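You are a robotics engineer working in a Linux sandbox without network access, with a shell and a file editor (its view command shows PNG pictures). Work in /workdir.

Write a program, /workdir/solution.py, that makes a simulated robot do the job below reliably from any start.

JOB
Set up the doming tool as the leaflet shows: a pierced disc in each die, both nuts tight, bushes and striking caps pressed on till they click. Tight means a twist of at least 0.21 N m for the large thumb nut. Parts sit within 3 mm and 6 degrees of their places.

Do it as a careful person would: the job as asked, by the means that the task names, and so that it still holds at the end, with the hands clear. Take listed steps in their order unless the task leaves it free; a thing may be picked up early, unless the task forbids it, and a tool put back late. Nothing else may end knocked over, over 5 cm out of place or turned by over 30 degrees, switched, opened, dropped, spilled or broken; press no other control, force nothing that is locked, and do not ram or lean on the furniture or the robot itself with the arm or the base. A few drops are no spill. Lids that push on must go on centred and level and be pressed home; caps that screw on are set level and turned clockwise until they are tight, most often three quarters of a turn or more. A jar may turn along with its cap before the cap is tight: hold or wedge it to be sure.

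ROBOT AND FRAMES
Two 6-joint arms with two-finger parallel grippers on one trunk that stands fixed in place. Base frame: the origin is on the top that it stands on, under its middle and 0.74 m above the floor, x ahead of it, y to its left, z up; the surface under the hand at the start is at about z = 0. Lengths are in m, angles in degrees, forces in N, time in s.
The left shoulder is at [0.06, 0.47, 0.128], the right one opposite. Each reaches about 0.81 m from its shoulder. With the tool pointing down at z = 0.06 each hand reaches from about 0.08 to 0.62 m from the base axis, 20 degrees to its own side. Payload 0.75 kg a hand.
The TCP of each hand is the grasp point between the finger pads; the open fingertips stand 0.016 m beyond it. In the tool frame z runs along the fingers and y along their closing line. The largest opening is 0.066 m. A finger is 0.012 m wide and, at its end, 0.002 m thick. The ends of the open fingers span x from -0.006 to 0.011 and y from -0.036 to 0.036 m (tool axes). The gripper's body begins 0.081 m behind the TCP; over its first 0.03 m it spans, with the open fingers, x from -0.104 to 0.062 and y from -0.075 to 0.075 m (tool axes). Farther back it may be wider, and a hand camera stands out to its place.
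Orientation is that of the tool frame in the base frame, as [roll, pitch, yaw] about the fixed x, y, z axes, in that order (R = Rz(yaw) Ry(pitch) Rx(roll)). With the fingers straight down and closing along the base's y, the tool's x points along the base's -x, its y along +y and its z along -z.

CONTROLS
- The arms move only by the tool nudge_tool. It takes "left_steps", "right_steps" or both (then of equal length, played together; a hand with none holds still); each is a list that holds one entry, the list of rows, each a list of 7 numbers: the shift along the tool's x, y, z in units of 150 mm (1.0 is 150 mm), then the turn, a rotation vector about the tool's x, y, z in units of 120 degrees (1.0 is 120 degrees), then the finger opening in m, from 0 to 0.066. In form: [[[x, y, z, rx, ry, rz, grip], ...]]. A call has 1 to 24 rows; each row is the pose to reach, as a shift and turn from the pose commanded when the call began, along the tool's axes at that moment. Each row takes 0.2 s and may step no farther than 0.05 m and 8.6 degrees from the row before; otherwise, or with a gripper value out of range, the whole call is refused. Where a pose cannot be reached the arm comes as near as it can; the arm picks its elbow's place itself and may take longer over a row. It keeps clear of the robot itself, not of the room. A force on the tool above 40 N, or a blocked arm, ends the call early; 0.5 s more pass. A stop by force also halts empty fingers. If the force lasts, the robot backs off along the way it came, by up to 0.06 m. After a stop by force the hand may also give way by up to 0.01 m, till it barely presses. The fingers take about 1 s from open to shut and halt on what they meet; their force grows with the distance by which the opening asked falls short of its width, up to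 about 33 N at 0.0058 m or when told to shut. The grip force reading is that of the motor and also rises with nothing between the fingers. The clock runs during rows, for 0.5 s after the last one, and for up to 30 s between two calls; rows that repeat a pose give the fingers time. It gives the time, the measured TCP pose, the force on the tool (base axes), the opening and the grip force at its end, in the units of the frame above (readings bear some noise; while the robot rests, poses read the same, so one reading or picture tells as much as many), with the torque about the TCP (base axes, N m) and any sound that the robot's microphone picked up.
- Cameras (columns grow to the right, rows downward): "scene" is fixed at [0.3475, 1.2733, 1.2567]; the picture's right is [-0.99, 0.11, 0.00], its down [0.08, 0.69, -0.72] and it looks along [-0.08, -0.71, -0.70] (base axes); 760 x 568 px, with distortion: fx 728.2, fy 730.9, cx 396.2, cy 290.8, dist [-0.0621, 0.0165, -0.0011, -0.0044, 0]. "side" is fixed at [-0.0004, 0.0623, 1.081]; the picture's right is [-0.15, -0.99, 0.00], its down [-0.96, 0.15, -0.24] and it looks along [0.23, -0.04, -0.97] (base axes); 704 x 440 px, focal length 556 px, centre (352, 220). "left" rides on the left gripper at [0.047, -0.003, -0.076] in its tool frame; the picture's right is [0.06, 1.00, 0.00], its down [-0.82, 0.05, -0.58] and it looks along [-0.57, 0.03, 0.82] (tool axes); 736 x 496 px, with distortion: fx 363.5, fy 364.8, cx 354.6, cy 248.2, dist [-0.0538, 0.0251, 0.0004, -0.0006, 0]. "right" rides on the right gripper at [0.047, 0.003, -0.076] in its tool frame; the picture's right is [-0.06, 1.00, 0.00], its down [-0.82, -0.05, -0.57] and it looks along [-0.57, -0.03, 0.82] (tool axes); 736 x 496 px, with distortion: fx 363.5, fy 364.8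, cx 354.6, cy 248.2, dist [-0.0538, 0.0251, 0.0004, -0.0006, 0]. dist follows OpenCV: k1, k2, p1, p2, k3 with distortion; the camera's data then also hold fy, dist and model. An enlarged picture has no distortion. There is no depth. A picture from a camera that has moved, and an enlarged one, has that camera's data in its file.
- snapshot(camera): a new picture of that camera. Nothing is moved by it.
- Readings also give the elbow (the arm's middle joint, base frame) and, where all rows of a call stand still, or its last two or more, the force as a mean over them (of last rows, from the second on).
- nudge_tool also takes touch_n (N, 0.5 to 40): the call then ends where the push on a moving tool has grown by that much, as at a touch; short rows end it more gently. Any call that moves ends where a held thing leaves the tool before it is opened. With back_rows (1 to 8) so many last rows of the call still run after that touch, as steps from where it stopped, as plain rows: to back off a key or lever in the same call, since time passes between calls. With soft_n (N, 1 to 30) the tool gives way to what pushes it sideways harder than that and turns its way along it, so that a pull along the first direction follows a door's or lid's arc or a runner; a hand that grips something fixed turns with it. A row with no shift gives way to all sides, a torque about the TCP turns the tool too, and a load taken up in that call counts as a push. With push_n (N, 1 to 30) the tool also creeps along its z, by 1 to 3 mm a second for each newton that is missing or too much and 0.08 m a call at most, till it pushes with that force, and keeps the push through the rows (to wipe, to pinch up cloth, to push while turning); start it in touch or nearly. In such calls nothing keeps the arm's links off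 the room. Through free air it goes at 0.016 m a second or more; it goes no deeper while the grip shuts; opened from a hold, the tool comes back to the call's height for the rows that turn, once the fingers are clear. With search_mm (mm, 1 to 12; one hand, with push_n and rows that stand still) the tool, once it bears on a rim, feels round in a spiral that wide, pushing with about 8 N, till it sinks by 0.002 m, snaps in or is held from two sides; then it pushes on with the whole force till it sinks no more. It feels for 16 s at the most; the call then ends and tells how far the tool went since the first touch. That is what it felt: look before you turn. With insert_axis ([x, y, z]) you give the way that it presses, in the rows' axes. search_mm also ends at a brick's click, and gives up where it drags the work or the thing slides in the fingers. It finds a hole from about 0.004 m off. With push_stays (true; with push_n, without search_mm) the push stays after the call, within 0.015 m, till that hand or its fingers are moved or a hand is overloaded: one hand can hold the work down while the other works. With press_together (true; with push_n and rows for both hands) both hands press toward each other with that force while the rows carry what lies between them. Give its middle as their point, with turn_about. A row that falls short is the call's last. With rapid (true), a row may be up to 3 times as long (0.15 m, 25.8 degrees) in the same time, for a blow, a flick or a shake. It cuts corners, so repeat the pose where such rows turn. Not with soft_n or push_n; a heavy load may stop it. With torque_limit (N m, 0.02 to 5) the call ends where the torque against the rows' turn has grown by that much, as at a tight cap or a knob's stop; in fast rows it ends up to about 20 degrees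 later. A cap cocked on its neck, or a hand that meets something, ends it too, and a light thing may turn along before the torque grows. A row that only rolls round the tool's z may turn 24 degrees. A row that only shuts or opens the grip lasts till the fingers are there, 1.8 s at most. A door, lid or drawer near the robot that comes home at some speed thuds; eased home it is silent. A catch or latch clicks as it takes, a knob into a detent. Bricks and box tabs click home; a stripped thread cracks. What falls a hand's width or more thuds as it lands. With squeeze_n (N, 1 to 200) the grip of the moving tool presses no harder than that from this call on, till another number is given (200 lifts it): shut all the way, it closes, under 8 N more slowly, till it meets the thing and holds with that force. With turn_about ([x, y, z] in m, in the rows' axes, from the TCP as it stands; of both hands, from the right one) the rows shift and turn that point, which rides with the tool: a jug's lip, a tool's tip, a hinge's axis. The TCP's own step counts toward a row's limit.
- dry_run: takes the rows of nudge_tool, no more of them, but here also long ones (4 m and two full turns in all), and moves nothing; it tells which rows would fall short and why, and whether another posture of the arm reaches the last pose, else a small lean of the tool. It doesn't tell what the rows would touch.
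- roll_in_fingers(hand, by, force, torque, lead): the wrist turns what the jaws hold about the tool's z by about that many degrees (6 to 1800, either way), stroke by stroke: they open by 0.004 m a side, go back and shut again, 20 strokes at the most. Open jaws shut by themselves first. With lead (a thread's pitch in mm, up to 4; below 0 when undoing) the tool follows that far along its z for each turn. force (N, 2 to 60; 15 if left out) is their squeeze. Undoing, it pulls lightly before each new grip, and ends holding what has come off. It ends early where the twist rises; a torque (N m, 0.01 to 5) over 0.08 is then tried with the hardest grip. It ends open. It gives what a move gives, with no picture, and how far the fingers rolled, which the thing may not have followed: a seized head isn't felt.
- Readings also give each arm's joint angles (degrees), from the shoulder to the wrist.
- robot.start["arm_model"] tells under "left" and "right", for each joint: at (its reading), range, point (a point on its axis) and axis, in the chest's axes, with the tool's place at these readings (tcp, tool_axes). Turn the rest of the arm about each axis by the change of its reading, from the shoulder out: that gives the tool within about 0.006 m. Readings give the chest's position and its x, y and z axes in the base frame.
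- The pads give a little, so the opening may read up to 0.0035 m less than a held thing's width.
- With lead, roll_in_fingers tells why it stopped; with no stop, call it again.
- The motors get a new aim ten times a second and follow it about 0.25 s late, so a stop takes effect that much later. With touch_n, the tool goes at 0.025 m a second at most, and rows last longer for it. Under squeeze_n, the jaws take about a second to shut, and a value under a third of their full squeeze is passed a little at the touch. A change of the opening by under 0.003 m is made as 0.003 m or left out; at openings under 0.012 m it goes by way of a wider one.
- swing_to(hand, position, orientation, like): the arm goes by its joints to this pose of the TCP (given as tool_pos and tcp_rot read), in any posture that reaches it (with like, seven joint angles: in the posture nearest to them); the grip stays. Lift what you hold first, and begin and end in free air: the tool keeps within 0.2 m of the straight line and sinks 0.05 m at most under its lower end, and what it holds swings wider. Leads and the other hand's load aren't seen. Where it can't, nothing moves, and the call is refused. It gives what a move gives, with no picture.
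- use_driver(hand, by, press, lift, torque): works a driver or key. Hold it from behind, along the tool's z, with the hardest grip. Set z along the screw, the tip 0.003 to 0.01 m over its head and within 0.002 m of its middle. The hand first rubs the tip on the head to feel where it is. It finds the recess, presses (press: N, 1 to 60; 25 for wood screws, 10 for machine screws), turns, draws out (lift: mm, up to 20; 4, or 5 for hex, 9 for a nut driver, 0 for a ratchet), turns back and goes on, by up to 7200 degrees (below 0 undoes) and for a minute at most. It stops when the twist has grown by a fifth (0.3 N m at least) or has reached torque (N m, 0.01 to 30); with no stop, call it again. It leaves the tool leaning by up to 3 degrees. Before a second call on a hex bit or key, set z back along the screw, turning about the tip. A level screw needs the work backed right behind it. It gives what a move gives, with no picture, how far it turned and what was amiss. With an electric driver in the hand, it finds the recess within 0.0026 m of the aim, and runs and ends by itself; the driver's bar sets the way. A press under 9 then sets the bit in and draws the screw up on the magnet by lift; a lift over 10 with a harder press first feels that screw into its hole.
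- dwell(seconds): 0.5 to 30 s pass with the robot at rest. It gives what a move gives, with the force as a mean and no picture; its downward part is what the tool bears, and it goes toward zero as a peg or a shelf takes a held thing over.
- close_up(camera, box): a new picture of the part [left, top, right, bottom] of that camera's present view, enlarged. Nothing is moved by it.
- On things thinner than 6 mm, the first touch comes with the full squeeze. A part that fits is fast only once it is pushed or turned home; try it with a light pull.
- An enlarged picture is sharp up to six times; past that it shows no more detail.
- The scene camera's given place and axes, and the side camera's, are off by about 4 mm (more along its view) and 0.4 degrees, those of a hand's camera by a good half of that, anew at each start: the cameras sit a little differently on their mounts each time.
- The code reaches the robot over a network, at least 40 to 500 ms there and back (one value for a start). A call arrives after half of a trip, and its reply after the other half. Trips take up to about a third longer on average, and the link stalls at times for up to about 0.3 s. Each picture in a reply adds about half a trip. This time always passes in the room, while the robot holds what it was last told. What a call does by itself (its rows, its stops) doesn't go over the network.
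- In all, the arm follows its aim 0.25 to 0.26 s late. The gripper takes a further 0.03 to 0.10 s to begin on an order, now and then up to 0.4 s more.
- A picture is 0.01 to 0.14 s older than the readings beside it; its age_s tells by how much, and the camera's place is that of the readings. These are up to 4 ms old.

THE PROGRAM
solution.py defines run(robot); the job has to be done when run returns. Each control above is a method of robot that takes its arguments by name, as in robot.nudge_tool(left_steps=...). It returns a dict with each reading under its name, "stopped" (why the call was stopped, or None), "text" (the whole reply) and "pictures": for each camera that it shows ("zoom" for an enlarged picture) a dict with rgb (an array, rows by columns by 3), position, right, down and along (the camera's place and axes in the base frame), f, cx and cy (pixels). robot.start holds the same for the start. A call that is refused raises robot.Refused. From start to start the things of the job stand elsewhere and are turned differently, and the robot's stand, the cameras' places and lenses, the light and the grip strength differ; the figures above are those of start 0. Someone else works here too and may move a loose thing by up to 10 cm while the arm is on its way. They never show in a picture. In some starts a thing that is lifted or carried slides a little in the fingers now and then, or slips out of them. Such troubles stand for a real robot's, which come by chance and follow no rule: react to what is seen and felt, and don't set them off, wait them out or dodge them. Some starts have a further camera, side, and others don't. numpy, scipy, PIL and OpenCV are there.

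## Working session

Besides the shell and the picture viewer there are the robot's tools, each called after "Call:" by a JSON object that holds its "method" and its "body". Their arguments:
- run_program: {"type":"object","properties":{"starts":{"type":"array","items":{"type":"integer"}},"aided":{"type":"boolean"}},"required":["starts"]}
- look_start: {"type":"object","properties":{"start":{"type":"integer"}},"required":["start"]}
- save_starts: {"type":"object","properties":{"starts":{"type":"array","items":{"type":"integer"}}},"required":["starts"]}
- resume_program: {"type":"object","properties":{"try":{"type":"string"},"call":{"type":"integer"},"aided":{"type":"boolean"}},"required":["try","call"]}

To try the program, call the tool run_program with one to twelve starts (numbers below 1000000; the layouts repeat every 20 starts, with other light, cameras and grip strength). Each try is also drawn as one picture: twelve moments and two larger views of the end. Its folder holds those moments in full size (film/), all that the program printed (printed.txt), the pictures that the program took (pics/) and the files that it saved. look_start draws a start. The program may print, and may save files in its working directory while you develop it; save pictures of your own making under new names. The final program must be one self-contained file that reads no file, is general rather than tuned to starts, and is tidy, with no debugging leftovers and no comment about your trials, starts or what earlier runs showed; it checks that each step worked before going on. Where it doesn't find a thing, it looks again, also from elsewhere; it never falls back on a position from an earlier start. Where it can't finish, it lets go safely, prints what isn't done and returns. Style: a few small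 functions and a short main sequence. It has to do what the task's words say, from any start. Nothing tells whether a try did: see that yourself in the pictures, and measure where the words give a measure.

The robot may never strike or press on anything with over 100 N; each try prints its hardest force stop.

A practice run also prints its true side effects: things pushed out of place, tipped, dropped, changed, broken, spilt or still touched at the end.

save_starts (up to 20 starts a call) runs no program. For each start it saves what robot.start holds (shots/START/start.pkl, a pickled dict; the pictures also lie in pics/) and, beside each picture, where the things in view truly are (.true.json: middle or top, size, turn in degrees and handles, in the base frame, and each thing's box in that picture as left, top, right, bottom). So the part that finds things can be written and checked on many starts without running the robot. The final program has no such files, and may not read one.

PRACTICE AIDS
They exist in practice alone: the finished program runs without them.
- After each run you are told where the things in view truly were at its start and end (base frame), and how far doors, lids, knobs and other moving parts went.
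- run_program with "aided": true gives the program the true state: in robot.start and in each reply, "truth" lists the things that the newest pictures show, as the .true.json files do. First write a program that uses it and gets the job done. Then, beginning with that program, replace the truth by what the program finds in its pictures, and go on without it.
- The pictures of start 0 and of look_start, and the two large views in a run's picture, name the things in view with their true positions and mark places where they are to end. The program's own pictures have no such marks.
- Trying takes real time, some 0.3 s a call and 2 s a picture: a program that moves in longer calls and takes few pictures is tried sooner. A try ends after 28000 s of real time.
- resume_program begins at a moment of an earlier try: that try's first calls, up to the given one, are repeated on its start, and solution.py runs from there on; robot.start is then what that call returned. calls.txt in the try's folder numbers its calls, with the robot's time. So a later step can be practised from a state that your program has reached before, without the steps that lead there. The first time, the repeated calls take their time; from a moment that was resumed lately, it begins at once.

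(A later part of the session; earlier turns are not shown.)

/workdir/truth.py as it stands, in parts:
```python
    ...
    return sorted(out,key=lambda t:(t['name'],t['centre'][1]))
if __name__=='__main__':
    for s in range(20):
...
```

```bash
cd /workdir/runs/002_start0; ls . pics film; head -c 600 printed.txt; cat calls.txt; python3 -c "
from PIL import Image
import glob,numpy as np
f=sorted(glob.glob('pics/*zoom*.png')); print(f)
I=[Image.open(x).convert('RGB') for x in f]; print([i.size for i in I])
o=Image.new('RGB',(1408,900))
for k,i in enumerate(I): o.paste(i,((k%2)*704,(k//2)*450))
o.save('/workdir/v/a.png')"
```

```text
.:
calls.txt
film
film.png
pics
printed.txt
solution.py

film:
00_0s.png
01_0s.png
02_0s.png
03_0s.png
04_0s.png
05_0s.png
06_3s.png
07_3s.png
08_3s.png
09_3s.png
10_3s.png
11_3s.png

pics:
000_left.json
000_left.png
000_right.json
000_right.png
000_scene.json
000_scene.png
000_side.json
000_side.png
002_zoom.json
002_zoom.png
003_zoom.json
003_zoom.png
004_zoom.json
004_zoom.png
005_zoom.json
005_zoom.png
006_left.json
006_left.png
['Refused', 'start']
[{'name': 'die bolster', 'centre': [0.328, -0.013, 0.046], 'size': [0.24, 0.08, 0.091], 'yaw': -89.0, 'tilt': 0, 'foot_top_z': [0.0, 0.091]}, {'name': 'guide plate', 'centre': [0.333, -0.365, 0.026], 'size': [0.228, 0.058, 0.01], 'yaw': -5.0, 'tilt': 0, 'foot_top_z': [0.021, 0.031]}, {'name': 'cup die', 'centre': [0.43, 0.332, 0.024], 'size': [0.056, 0.056, 0.03], 'yaw': -90.0, 'tilt': 0, 'foot_top_z': [0.009, 0.039]}, {'name': 'pierced disc', 'centre': [0.35, 0.355, 0.024], 'size': [0.041, 0.041, 0.001], 'yaw': -90.0, 'tilt': 0, 'foot_top_z': [0.023, 0.024]}, {'name': 'po1 1.6 s nudge_tool
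2 1.8 s close_up
3 1.9 s close_up
4 2.1 s close_up
5 2.3 s close_up
6 2.5 s snapshot
['pics/002_zoom.png', 'pics/003_zoom.png', 'pics/004_zoom.png', 'pics/005_zoom.png']
[(704, 440), (704, 440), (704, 440), (704, 440)]
```

View /workdir/v/a.png

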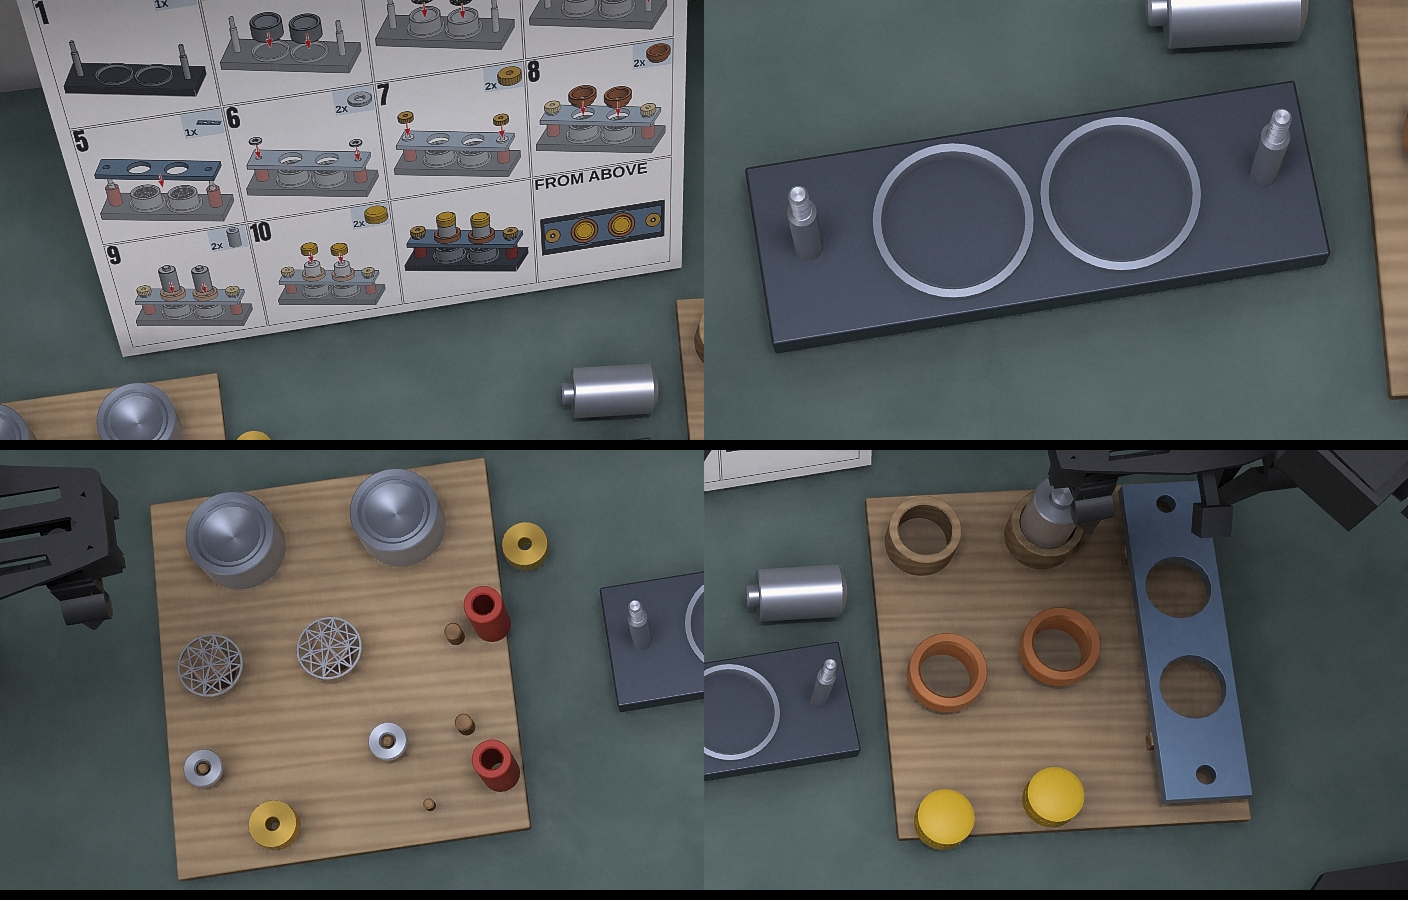

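```bash
cd /workdir; cat > xlib.py <<'E'
"""exploration helpers (development only)"""
import numpy as np, pickle, time
from scipy.spatial.transform import Rotation as Rot
DOWN=np.diag([-1.,1,-1])
def Rz(a): return Rot.from_euler('z',a,degrees=True).as_matrix()
def Ry(a): return Rot.from_euler('y',a,degrees=True).as_matrix()
def Rx(a): return Rot.from_euler('x',a,degrees=True).as_matrix()
LOG=[]
def save():
    pickle.dump(LOG,open('log.pkl','wb'))
class Arm:
    def __init__(s,robot,side,shared):
        s.robot,s.side,s.sh=robot,side,shared
        s.grip=min(0.066,s.r[side+'_opening']+0.0001)
        s.cp,s.cR=s.p.copy(),s.R.copy()
    @property
    def r(s): return s.sh['r']
    @property
    def p(s): return np.array(s.r[s.side+'_tool_pos'])
    @property
    def R(s): return Rot.from_euler('xyz',s.r[s.side+'_tcp_rot'],degrees=True).as_matrix()
    @property
    def q(s): return np.array(s.r[s.side+'_joint angles'])
    @property
    def F(s): return np.array(s.r[s.side+'_ft_force'])
    def rows(s,rows,**kw):
        r=s.robot.nudge_tool(**{s.side+'_steps':[[list(map(float,x)) for x in rows]]},**kw)
        s.sh['r']=r
        return r
    def cmd(s,p,R=None,grip=None,step=0.04,rstep=8.0,hold=0,**kw):
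        if R is None: R=s.cR
        if grip is not None: s.grip=grip
        while True:
            d=s.cR.T@(np.array(p)-s.cp); w=Rot.from_matrix(s.cR.T@R).as_rotvec(degrees=True)
            n=max(1,int(np.ceil(max(np.linalg.norm(d)/step,np.linalg.norm(w)/rstep))))
            m=min(n,24-hold)
            rows=[[*(d*(i+1)/n/0.15),*(w*(i+1)/n/120),s.grip] for i in range(m)]
            if m==n: rows+=[rows[-1]]*hold
            r=s.rows(rows,**kw)
            s.cp=s.cp+s.cR@d*m/n; s.cR=s.cR@Rot.from_rotvec(w*m/n,degrees=True).as_matrix()
            if r['stopped']: s.cp,s.cR=s.p.copy(),s.R.copy()
            if m==n or r['stopped']: return r
    def err(s):
        return np.round((s.p-s.cp)*1000,1), np.round(Rot.from_matrix(s.R@s.cR.T).as_rotvec(degrees=True),1)
    def pic(s,tag='',box=None,cam=None):
        cam=cam or s.side
        if box is None: r=s.robot.snapshot(camera=cam); p=r['pictures'][cam]
        else: r=s.robot.close_up(camera=cam,box=list(map(int,box))); p=r['pictures']['zoom']
        LOG.append(dict(tag=tag,cam=cam,pic=p,box=box,read={k:v for k,v in s.r.items() if k not in('pictures','text','truth')},truth=r.get('truth')))
        return p
def arms(robot):
    sh={'r':robot.start}
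    return Arm(robot,'left',sh),Arm(robot,'right',sh)
def box_at(p,P,half):
    d=np.array(P)-p['position']; z=d@p['along']
    u,v=p['cx']+p['f']*(d@p['right'])/z, p['cy']+p['f']*(d@p['down'])/z
    h=half*p['f']/z
    H,W=p['rgb'].shape[:2]
    w=h*W/H
    u=np.clip(u,w,W-w); v=np.clip(v,h,H-h)
    return [u-w,v-h,u+w,v+h]
E
cat > solution.py <<'E'
import sys; sys.path.insert(0,'/workdir')
from xlib import *
def run(robot):
    L,R=arms(robot)
    t0=time.time()
    def view(A,P,back,tilt,yaw,tag,zoom=True):
        Rm=Rz(yaw)@Ry(-tilt)@DOWN
        cam=np.array([-0.57,0,0.82])
        p=np.array(P)-Rm@(np.array([0.047,0,-0.076])+(0.089+back)*(Rot.from_euler('y',14,degrees=True).as_matrix()@cam))
        A.cmd([*A.cp[:2],max(A.cp[2],0.16)])
        A.cmd([*p[:2],max(p[2],0.16)],Rm)
        r=A.cmd(p,Rm); print(tag,r['stopped'],A.err(),A.q,A.F,round(time.time()-t0,1),r['t'])
        A.pic(tag)
        if zoom: A.pic(tag+'z',[200,50,510,260])
    R.cmd([0.3,-0.3,0.25],DOWN)
    view(L,[0.43,0.228,0.03],0.05,0,-30,'die')
    view(L,[0.35,0.28,0.024],0.04,0,-30,'disc')
    view(L,[0.35,0.28,0.024],0.09,45,-20,'disclow')
    view(L,[0.285,0.25,0.02],0.04,0,-30,'washer')
    view(L,[0.404,0.151,0.01],0.05,0,-30,'nut')
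    view(L,[0.326,0.08,0.06],0.06,15,-30,'post')
    view(L,[0.326,0.0,0.02],0.13,0,0,'bolster')
    L.cmd([0.3,0.3,0.25],DOWN)
    view(R,[0.334,-0.2,0.02],0.05,0,30,'bush')
    view(R,[0.235,-0.18,0.02],0.04,0,30,'cap')
    view(R,[0.409,-0.11,0.02],0.06,0,0,'punchlying')
    view(R,[0.429,-0.288,0.044],0.07,10,30,'punch')
    view(R,[0.333,-0.365,0.026],0.13,0,80,'plate')
    save()
E
```

```text
(no output)
```

Call:
{"method": "run_program", "body": {"starts": [0], "aided": true}}

```text
start 0: the program ran to its end; ended at 54 s after 62 calls; force stops 0; side effects: none; picture: runs/003_start0/film.png
truly, at the start (base frame, m): die bolster middle [0.328, -0.013, 0.046], turned -89.0 degrees; guide plate middle [0.333, -0.365, 0.026], turned -5.0 degrees; cup die middle [0.43, 0.332, 0.024], turned -90.0 degrees; pierced disc middle [0.35, 0.355, 0.024], turned -90.0 degrees; post sleeve middle [0.355, 0.178, 0.03], turned 39.0 degrees; thick washer middle [0.285, 0.365, 0.021], turned -90.0 degrees; doming punch middle [0.409, -0.11, 0.018], turned 175.0 degrees; cup die middle [0.43, 0.228, 0.024], turned -90.0 degrees; pierced disc middle [0.35, 0.28, 0.024], turned -90.0 degrees; post sleeve middle [0.257, 0.184, 0.03], turned 41.0 degrees; thick washer middle [0.285, 0.25, 0.021], turned -90.0 degrees; doming punch middle [0.429, -0.288, 0.044], turned -95.0 degrees; large thumb nut middle [0.243, 0.325, 0.017], turned -90.0 degrees; guide bush middle [0.334, -0.2, 0.02], turned -140.0 degrees; striking cap middle [0.235, -0.18, 0.019], turned 144.0 degrees; large thumb nut middle [0.404, 0.151, 0.008], turned 11.0 degrees
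truly, at the end (base frame, m): die bolster middle [0.328, -0.013, 0.046], turned -89.0 degrees; guide plate middle [0.333, -0.365, 0.026], turned -5.0 degrees; cup die middle [0.43, 0.332, 0.024], turned -90.0 degrees; pierced disc middle [0.35, 0.355, 0.024], turned -90.0 degrees; post sleeve middle [0.355, 0.178, 0.03], turned 39.0 degrees; thick washer middle [0.285, 0.365, 0.021], turned -90.0 degrees; doming punch middle [0.409, -0.11, 0.018], turned 175.0 degrees; cup die middle [0.43, 0.228, 0.024], turned -90.0 degrees; pierced disc middle [0.35, 0.28, 0.024], turned -90.0 degrees; post sleeve middle [0.257, 0.184, 0.03], turned 41.0 degrees; thick washer middle [0.285, 0.25, 0.021], turned -90.0 degrees; doming punch middle [0.429, -0.288, 0.044], turned -95.0 degrees; large thumb nut middle [0.243, 0.325, 0.017], turned -90.0 degrees; guide bush middle [0.334, -0.2, 0.02], turned -140.0 degrees; striking cap middle [0.235, -0.18, 0.019], turned 144.0 degrees; large thumb nut middle [0.404, 0.151, 0.008], turned 11.0 degrees
die None (array([ 0.9, -4.3,  5.5]), array([-0.4,  0. ,  0.1])) [33.4 20.2  0.  89.3  0.4 70.4  3.3] [0.9 0.  3. ] 3.2 5.5
disc None (array([ 0.3, -2.3,  5.7]), array([-0.6, -0.3,  0.1])) [ 33.3   5.1   0.  114.4   0.4  59.9   3.2] [ 1.4 -1.   4.4] 8.0 9.3
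disclow None (array([ 2.4, -1.2,  5.8]), array([-0.6, -0.5,  0.3])) [ 53.1 -25.8   0.  158.1 -73.7  23.9  97.2] [1.6 0.3 3.3] 12.9 14.1
washer None (array([ 0.8, -4.1,  5.4]), array([-0.6, -0.5, -0.2])) [4.470e+01 4.000e-01 0.000e+00 1.214e+02 1.000e-01 5.750e+01 1.440e+01] [ 0.3 -1.2  2.8] 18.1 18.7
nut None (array([-1.9, -3.1,  5.3]), array([-0.4, -0.3, -0.2])) [43.3 25.8  0.  84.4  0.1 69.4 13. ] [-0.3 -2.1  3.2] 22.3 22.9
post None (array([ 0.9, -0.4,  5.6]), array([-0.5, -0.2, -0.1])) [60.1 12.   0.  95.8 -8.6 58.9 33.5] [1.9 0.3 3.7] 26.8 26.8
bolster None (array([4. , 0.3, 0.9]), array([ 0.2, -0.3,  0. ])) [63.1 36.9  0.  49.9 -0.3 93.2 63. ] [ 3.  -4.9  4. ] 31.5 30.6
bush None (array([1.6, 1.8, 4.7]), array([ 0.9, -0.3, -0.2])) [ 44.5  10.6   0.  105.9   0.4  62.7  14.4] [0.7 0.9 3.7] 37.9 36.6
cap None (array([-0.7,  1.1,  4.7]), array([ 1. , -0.3,  0.2])) [ 58.9   3.8   0.  117.1   0.2  58.   28.5] [0.  1.5 3.5] 42.8 40.6
punchlying None (array([-1.2,  1.1,  6.3]), array([ 0.7, -0.3,  0.1])) [46.4 30.3  0.  72.8  0.3 76.2 46.2] [0.9 0.2 3.7] 48.0 44.9
punch None (array([ 1.4, -0.4,  4. ]), array([ 0.7, -0.5, -0.2])) [ 25.3   3.    0.  108.7   1.3  57.7  -5. ] [1.7 0.  4.1] 52.2 49.0
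plate None (array([-0.3,  2.7, -0.9]), array([1. , 0. , 0.2])) [ 15.4 -13.4   0.  118.9   1.   74.2 -65.1] [4.6 3.  2.7] 57.0 53.2
```

```bash
cd /workdir; cat > sheet.py <<'E'
import sys,pickle,numpy as np,cv2
from PIL import Image
def sheet(imgs,out,cols=3,w=600,labels=None):
    T=[]
    for k,i in enumerate(imgs):
        i=np.ascontiguousarray(i); h=int(w*496/736)
        s=min(w/i.shape[1],h/i.shape[0])
        j=cv2.resize(i,(int(i.shape[1]*s),int(i.shape[0]*s)),interpolation=cv2.INTER_AREA if s<1 else cv2.INTER_CUBIC)
        t=np.zeros((h,w,3),np.uint8); t[:j.shape[0],:j.shape[1]]=j
        if labels: cv2.putText(t,str(labels[k]),(5,18),0,0.55,(255,255,0),1,cv2.LINE_AA)
        T.append(t)
    while len(T)%cols: T.append(np.zeros_like(T[0]))
    Image.fromarray(np.vstack([np.hstack(T[i:i+cols]) for i in range(0,len(T),cols)])).save(out)
if __name__=='__main__':
    L=pickle.load(open(sys.argv[1]+'/log.pkl','rb'))
    sel=[l for l in L if l['tag'] in sys.argv[2].split(',')]
    sheet([l['pic']['rgb'] for l in sel],'/workdir/v/a.png',cols=int(sys.argv[3]) if len(sys.argv)>3 else 3,w=int(sys.argv[4]) if len(sys.argv)>4 else 600,labels=[l['tag'] for l in sel])
E
python3 sheet.py runs/003_start0 die,diez,discz,disclow,disclowz,washerz,nutz,postz,bolster
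```

```text
(no output)
```

View /workdir/v/a.png

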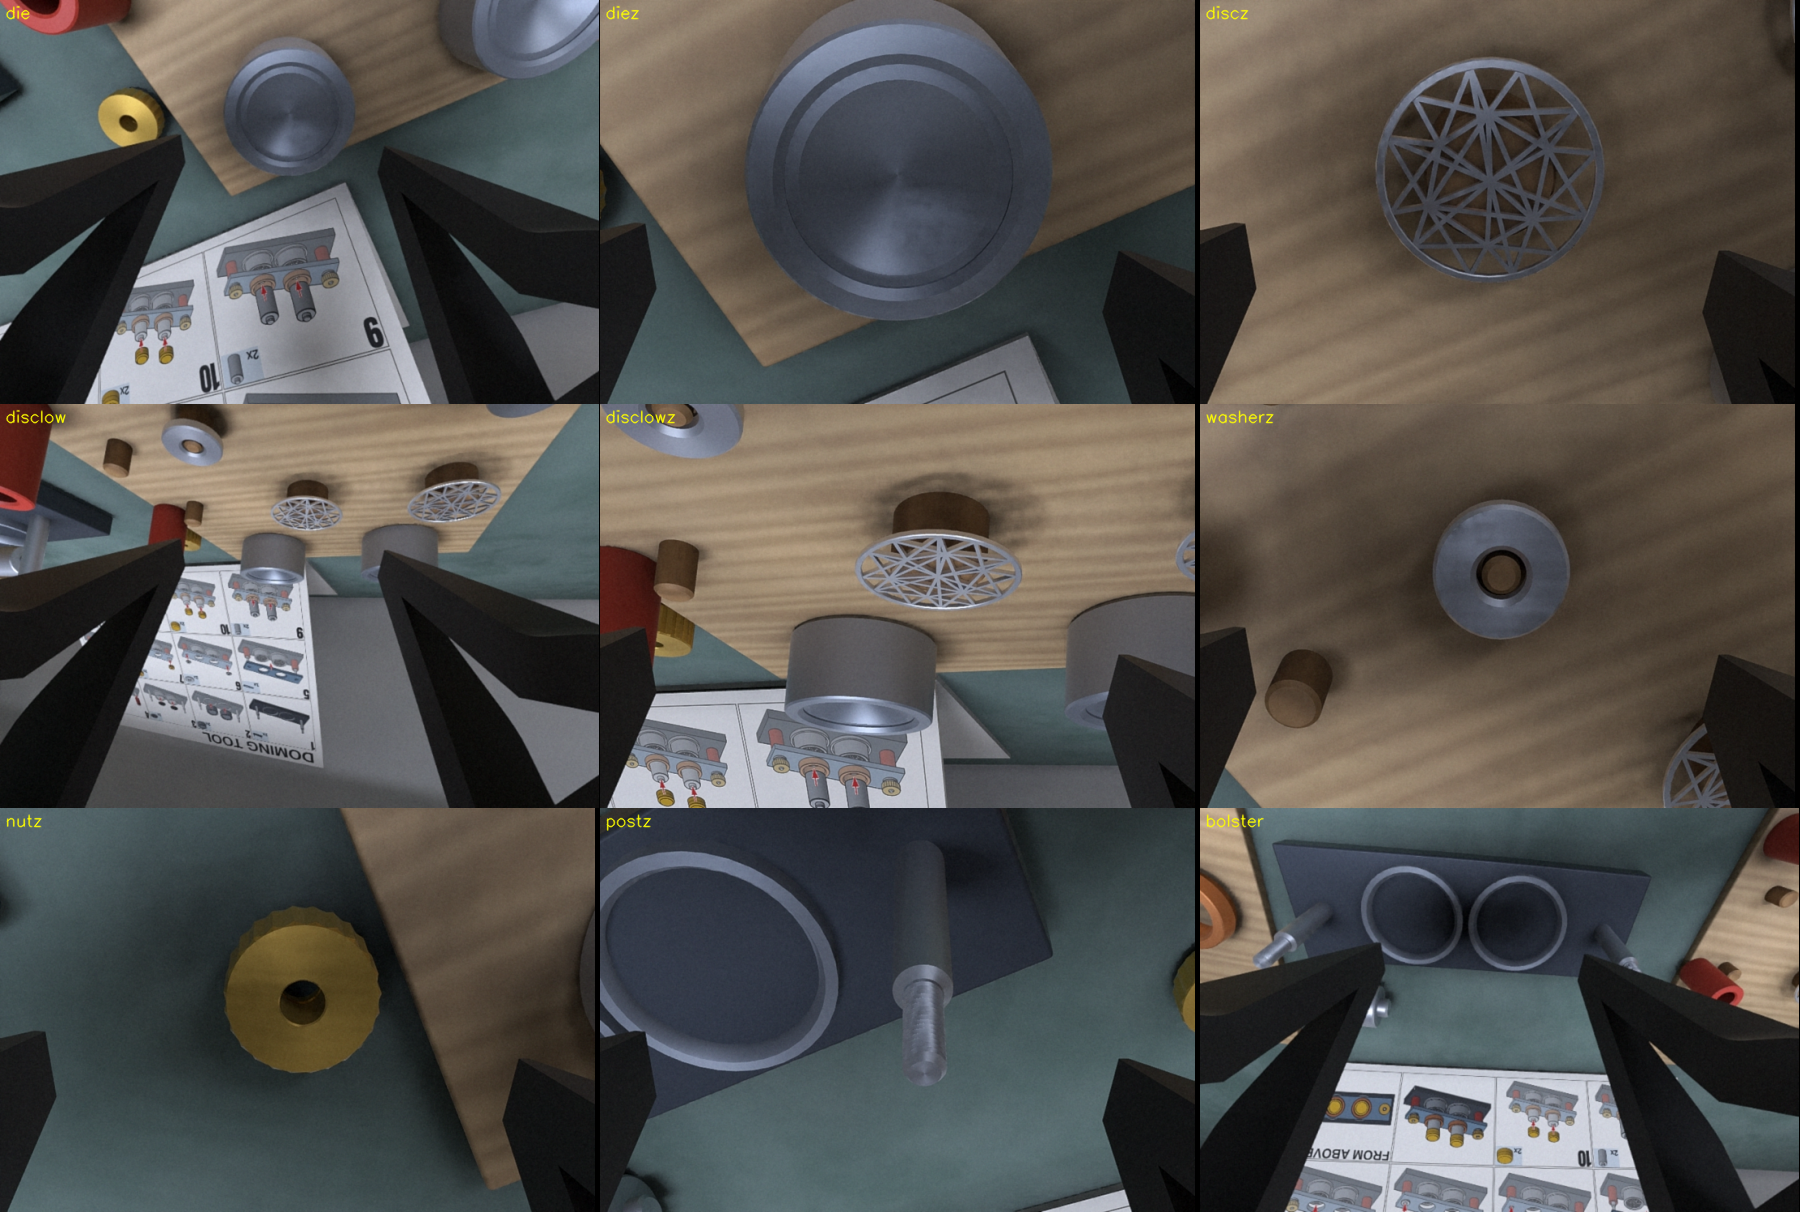

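```bash
cd /workdir; python3 sheet.py runs/003_start0 bushz,capz,punchlyingz,punchz,plate,punch
```

```text
(no output)
```

View /workdir/v/a.png

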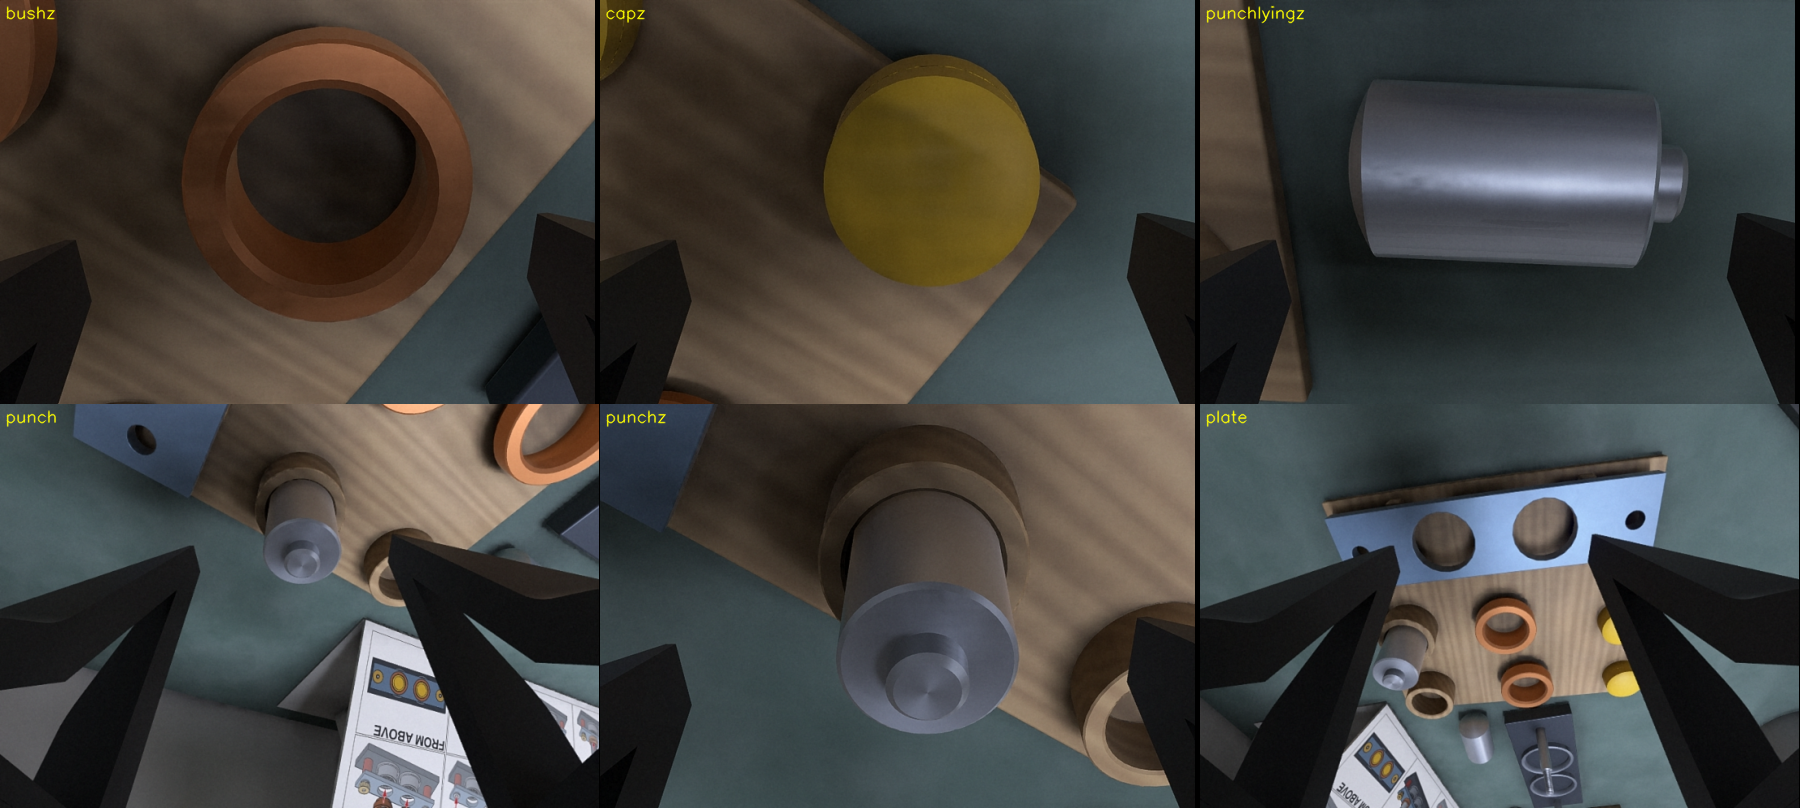

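```bash
cd /workdir; cat > ortho.py <<'E'
import pickle,cv2,numpy as np
def ortho(p,z=0.02,x0=0.10,x1=0.55,y0=-0.58,y1=0.48,res=0.00125):
    xs=np.arange(x1,x0,-res); ys=np.arange(y1,y0,-res)
    X,Y=np.meshgrid(xs,ys,indexing='ij')
    d=np.stack([X,Y,np.full_like(X,z)],-1)-p['position']
    Z=d@p['along']; a=d@p['right']/Z; b=d@p['down']/Z
    if 'dist' in p:
        k1,k2,p1,p2,_=p['dist']; r=a*a+b*b; k=1+k1*r+k2*r*r
        a,b=a*k+2*p1*a*b+p2*(r+2*a*a),b*k+p1*(r+2*b*b)+2*p2*a*b
    return cv2.remap(p['rgb'],(p['cx']+p['f']*a).astype('f'),(p['cy']+p.get('fy',p['f'])*b).astype('f'),cv2.INTER_CUBIC)
E
python3 - <<'E'
import pickle,numpy as np,cv2
from ortho import ortho
from PIL import Image
T=[]
for s in range(5,20):
    st=pickle.load(open(f'shots/{s}/start.pkl','rb'))
    o=ortho(st['pictures']['scene'],res=0.0016); cv2.putText(o,str(s),(5,20),0,0.7,(255,255,0),2); T.append(o)
Image.fromarray(np.vstack([np.hstack(T[i:i+3]) for i in range(0,15,3)])).save('v/a.png')
E
```

```text
(no output)
```

View /workdir/v/a.png

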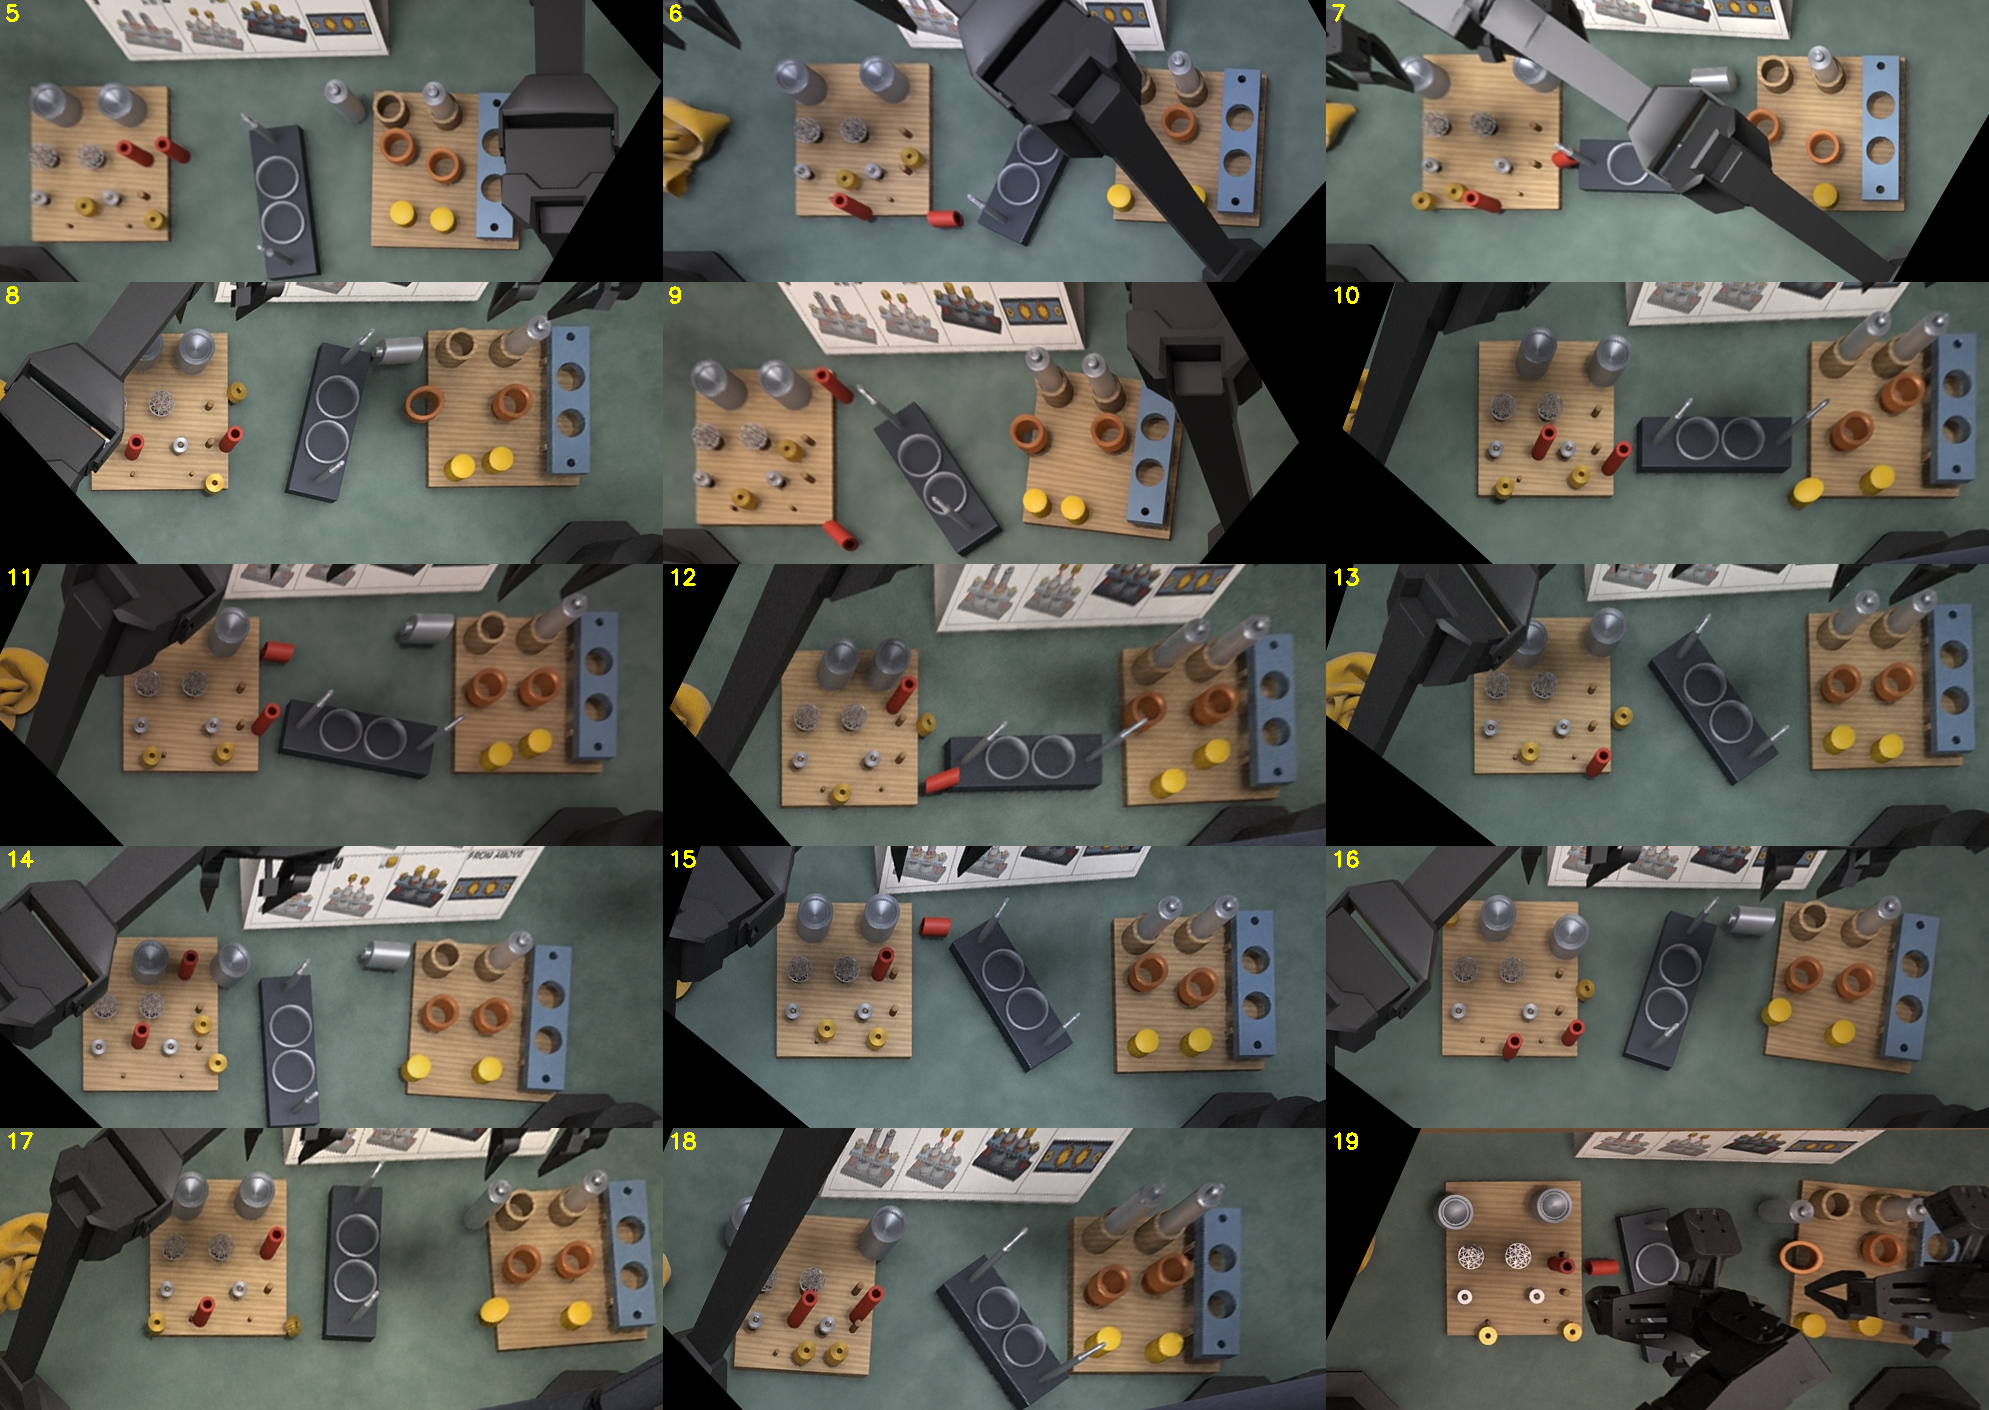

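```bash
cd /workdir; cat > solution.py <<'E'
import sys; sys.path.insert(0,'/workdir')
from xlib import *
import json
def run(robot):
    L,R=arms(robot)
    rng=np.random.default_rng(0)
    M=[]
    def note(A,tag): M.append(dict(tag=tag,side=A.side,cp=A.cp.copy(),cR=A.cR.copy(),read={k:v for k,v in A.r.items() if k not in('pictures','text','truth')}))
    def swing(A,p,Rm):
        r=robot.swing_to(hand=A.side,position=list(map(float,p)),orientation=list(map(float,Rot.from_matrix(Rm).as_euler('xyz',degrees=True))))
        A.sh['r']=r; A.cp,A.cR=np.array(p,float),Rm; note(A,'swing'); return r
    print(swing(R,[0.25,-0.45,0.25],DOWN)['text'][:900])
    print(robot.dry_run(left_steps=[[[0,0,0,0,0,0,0.066]]])['text'])
    print(robot.dry_run(left_steps=[[[-5,0,0,0,0,0,0.066]]])['text'])
    for A,sg in ((L,1),(R,-1)):
        P=np.array([0.32,sg*0.03,0.15]); Rm=Rz(-sg*30)@DOWN
        swing(A,P,Rm); print(A.err())
        A.pic('s')
        for ax in range(3):
            for d in [2]*6+[-2]*10+[2]*4:
                e=np.zeros(3); e[ax]=d/1000
                A.cmd(A.cp+e); note(A,'ax%d'%ax)
                if sg==1 and ax==1: A.pic('h')
        for i in range(22):
            Pi=np.array([0.32,sg*0.0,0.17])+rng.uniform(-1,1,3)*[0.08,0.08,0.04]+[0,sg*0.25*(i%3==0),0]
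            Ri=Rz(-sg*30+rng.uniform(-100,100))@Ry(rng.uniform(-15,5))@Rx(rng.uniform(-10,10))@DOWN
            A.cmd(Pi,Ri); note(A,'rand'); A.pic('r')
        swing(A,[0.25,sg*0.45,0.25],DOWN)
    for cam in ('side','scene'):
        p=L.pic(cam,cam=cam)
        for c,h in (([0.328,-0.013,0.03],0.09),([0.335,0.27,0.02],0.13),([0.34,-0.27,0.02],0.14)):
            L.pic(cam+'z',box_at(p,c,h),cam=cam)
    save(); pickle.dump((M,robot.start['arm_model']),open('m.pkl','wb'))
E
```

```text
(no output)
```

Call:
{"method": "run_program", "body": {"starts": [0]}}

```text
start 0: the program ran to its end; ended at 234 s after 245 calls; force stops 0; side effects: none; picture: runs/004_start0/film.png
truly, at the start (base frame, m): die bolster middle [0.328, -0.013, 0.046], turned -89.0 degrees; guide plate middle [0.333, -0.365, 0.026], turned -5.0 degrees; cup die middle [0.43, 0.332, 0.024], turned -90.0 degrees; pierced disc middle [0.35, 0.355, 0.024], turned -90.0 degrees; post sleeve middle [0.355, 0.178, 0.03], turned 39.0 degrees; thick washer middle [0.285, 0.365, 0.021], turned -90.0 degrees; doming punch middle [0.409, -0.11, 0.018], turned 175.0 degrees; cup die middle [0.43, 0.228, 0.024], turned -90.0 degrees; pierced disc middle [0.35, 0.28, 0.024], turned -90.0 degrees; post sleeve middle [0.257, 0.184, 0.03], turned 41.0 degrees; thick washer middle [0.285, 0.25, 0.021], turned -90.0 degrees; doming punch middle [0.429, -0.288, 0.044], turned -95.0 degrees; large thumb nut middle [0.243, 0.325, 0.017], turned -90.0 degrees; guide bush middle [0.334, -0.2, 0.02], turned -140.0 degrees; striking cap middle [0.235, -0.18, 0.019], turned 144.0 degrees; large thumb nut middle [0.404, 0.151, 0.008], turned 11.0 degrees
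truly, at the end (base frame, m): die bolster middle [0.328, -0.013, 0.046], turned -89.0 degrees; guide plate middle [0.333, -0.365, 0.026], turned -5.0 degrees; cup die middle [0.43, 0.332, 0.024], turned -90.0 degrees; pierced disc middle [0.35, 0.355, 0.024], turned -90.0 degrees; post sleeve middle [0.355, 0.178, 0.03], turned 39.0 degrees; thick washer middle [0.285, 0.365, 0.021], turned -90.0 degrees; doming punch middle [0.409, -0.11, 0.018], turned 175.0 degrees; cup die middle [0.43, 0.228, 0.024], turned -90.0 degrees; pierced disc middle [0.35, 0.28, 0.024], turned -90.0 degrees; post sleeve middle [0.257, 0.184, 0.03], turned 41.0 degrees; thick washer middle [0.285, 0.25, 0.021], turned -90.0 degrees; doming punch middle [0.429, -0.288, 0.044], turned -95.0 degrees; large thumb nut middle [0.243, 0.325, 0.017], turned -90.0 degrees; guide bush middle [0.334, -0.2, 0.02], turned -140.0 degrees; striking cap middle [0.235, -0.18, 0.019], turned 144.0 degrees; large thumb nut middle [0.404, 0.151, 0.008], turned 11.0 degrees
t: 2.5
left_tool_pos: [0.2993, 0.1891, 0.281]
left_tcp_rot: [179.3, -0.7, 179.9]
left_ft_force: [1.6, -2.6, 2.6]
left_torque: [0.11, 0.07, 0.01]
left_opening: 0.0659
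left_finger_force: 0.1
left_joint angles: [49.5, 3.6, 0.0, 75.5, 0.1, 102.0, 49.4]
left_elbow: [0.111, 0.4112, 0.424]
right_tool_pos: [0.2504, -0.4489, 0.2476]
right_tcp_rot: [180.0, -0.8, -179.9]
right_ft_force: [4.6, 3.0, 4.5]
right_torque: [-0.07, 0.12, -0.15]
right_opening: 0.0659
right_finger_force: 0.0
right_joint angles: [6.2, -31.1, 0.0, 115.0, 0.1, 96.9, 6.0]
right_elbow: [-0.0428, -0.4809, 0.416]
chest position: [-0.0002, 0.0001, 0.1281]
chest axes: [[1.0, 0.0, 0.0], [0.0, 1.0, 0.0], [0.0, 0.0, 1.0]]
every row is in reach
left hand would fall short: row 1 (row 1: joint 5 at its end (1 is at the shoulder); short by 0.588 m and 0.0 degrees; no clear posture reaches the last pose from here)
(array([-1.8,  4.7, -9.7]), array([1.5, 0.9, 0.6]))
(array([-2.2, -3.6, -9.8]), array([-1.3,  1. ,  0.2]))
```

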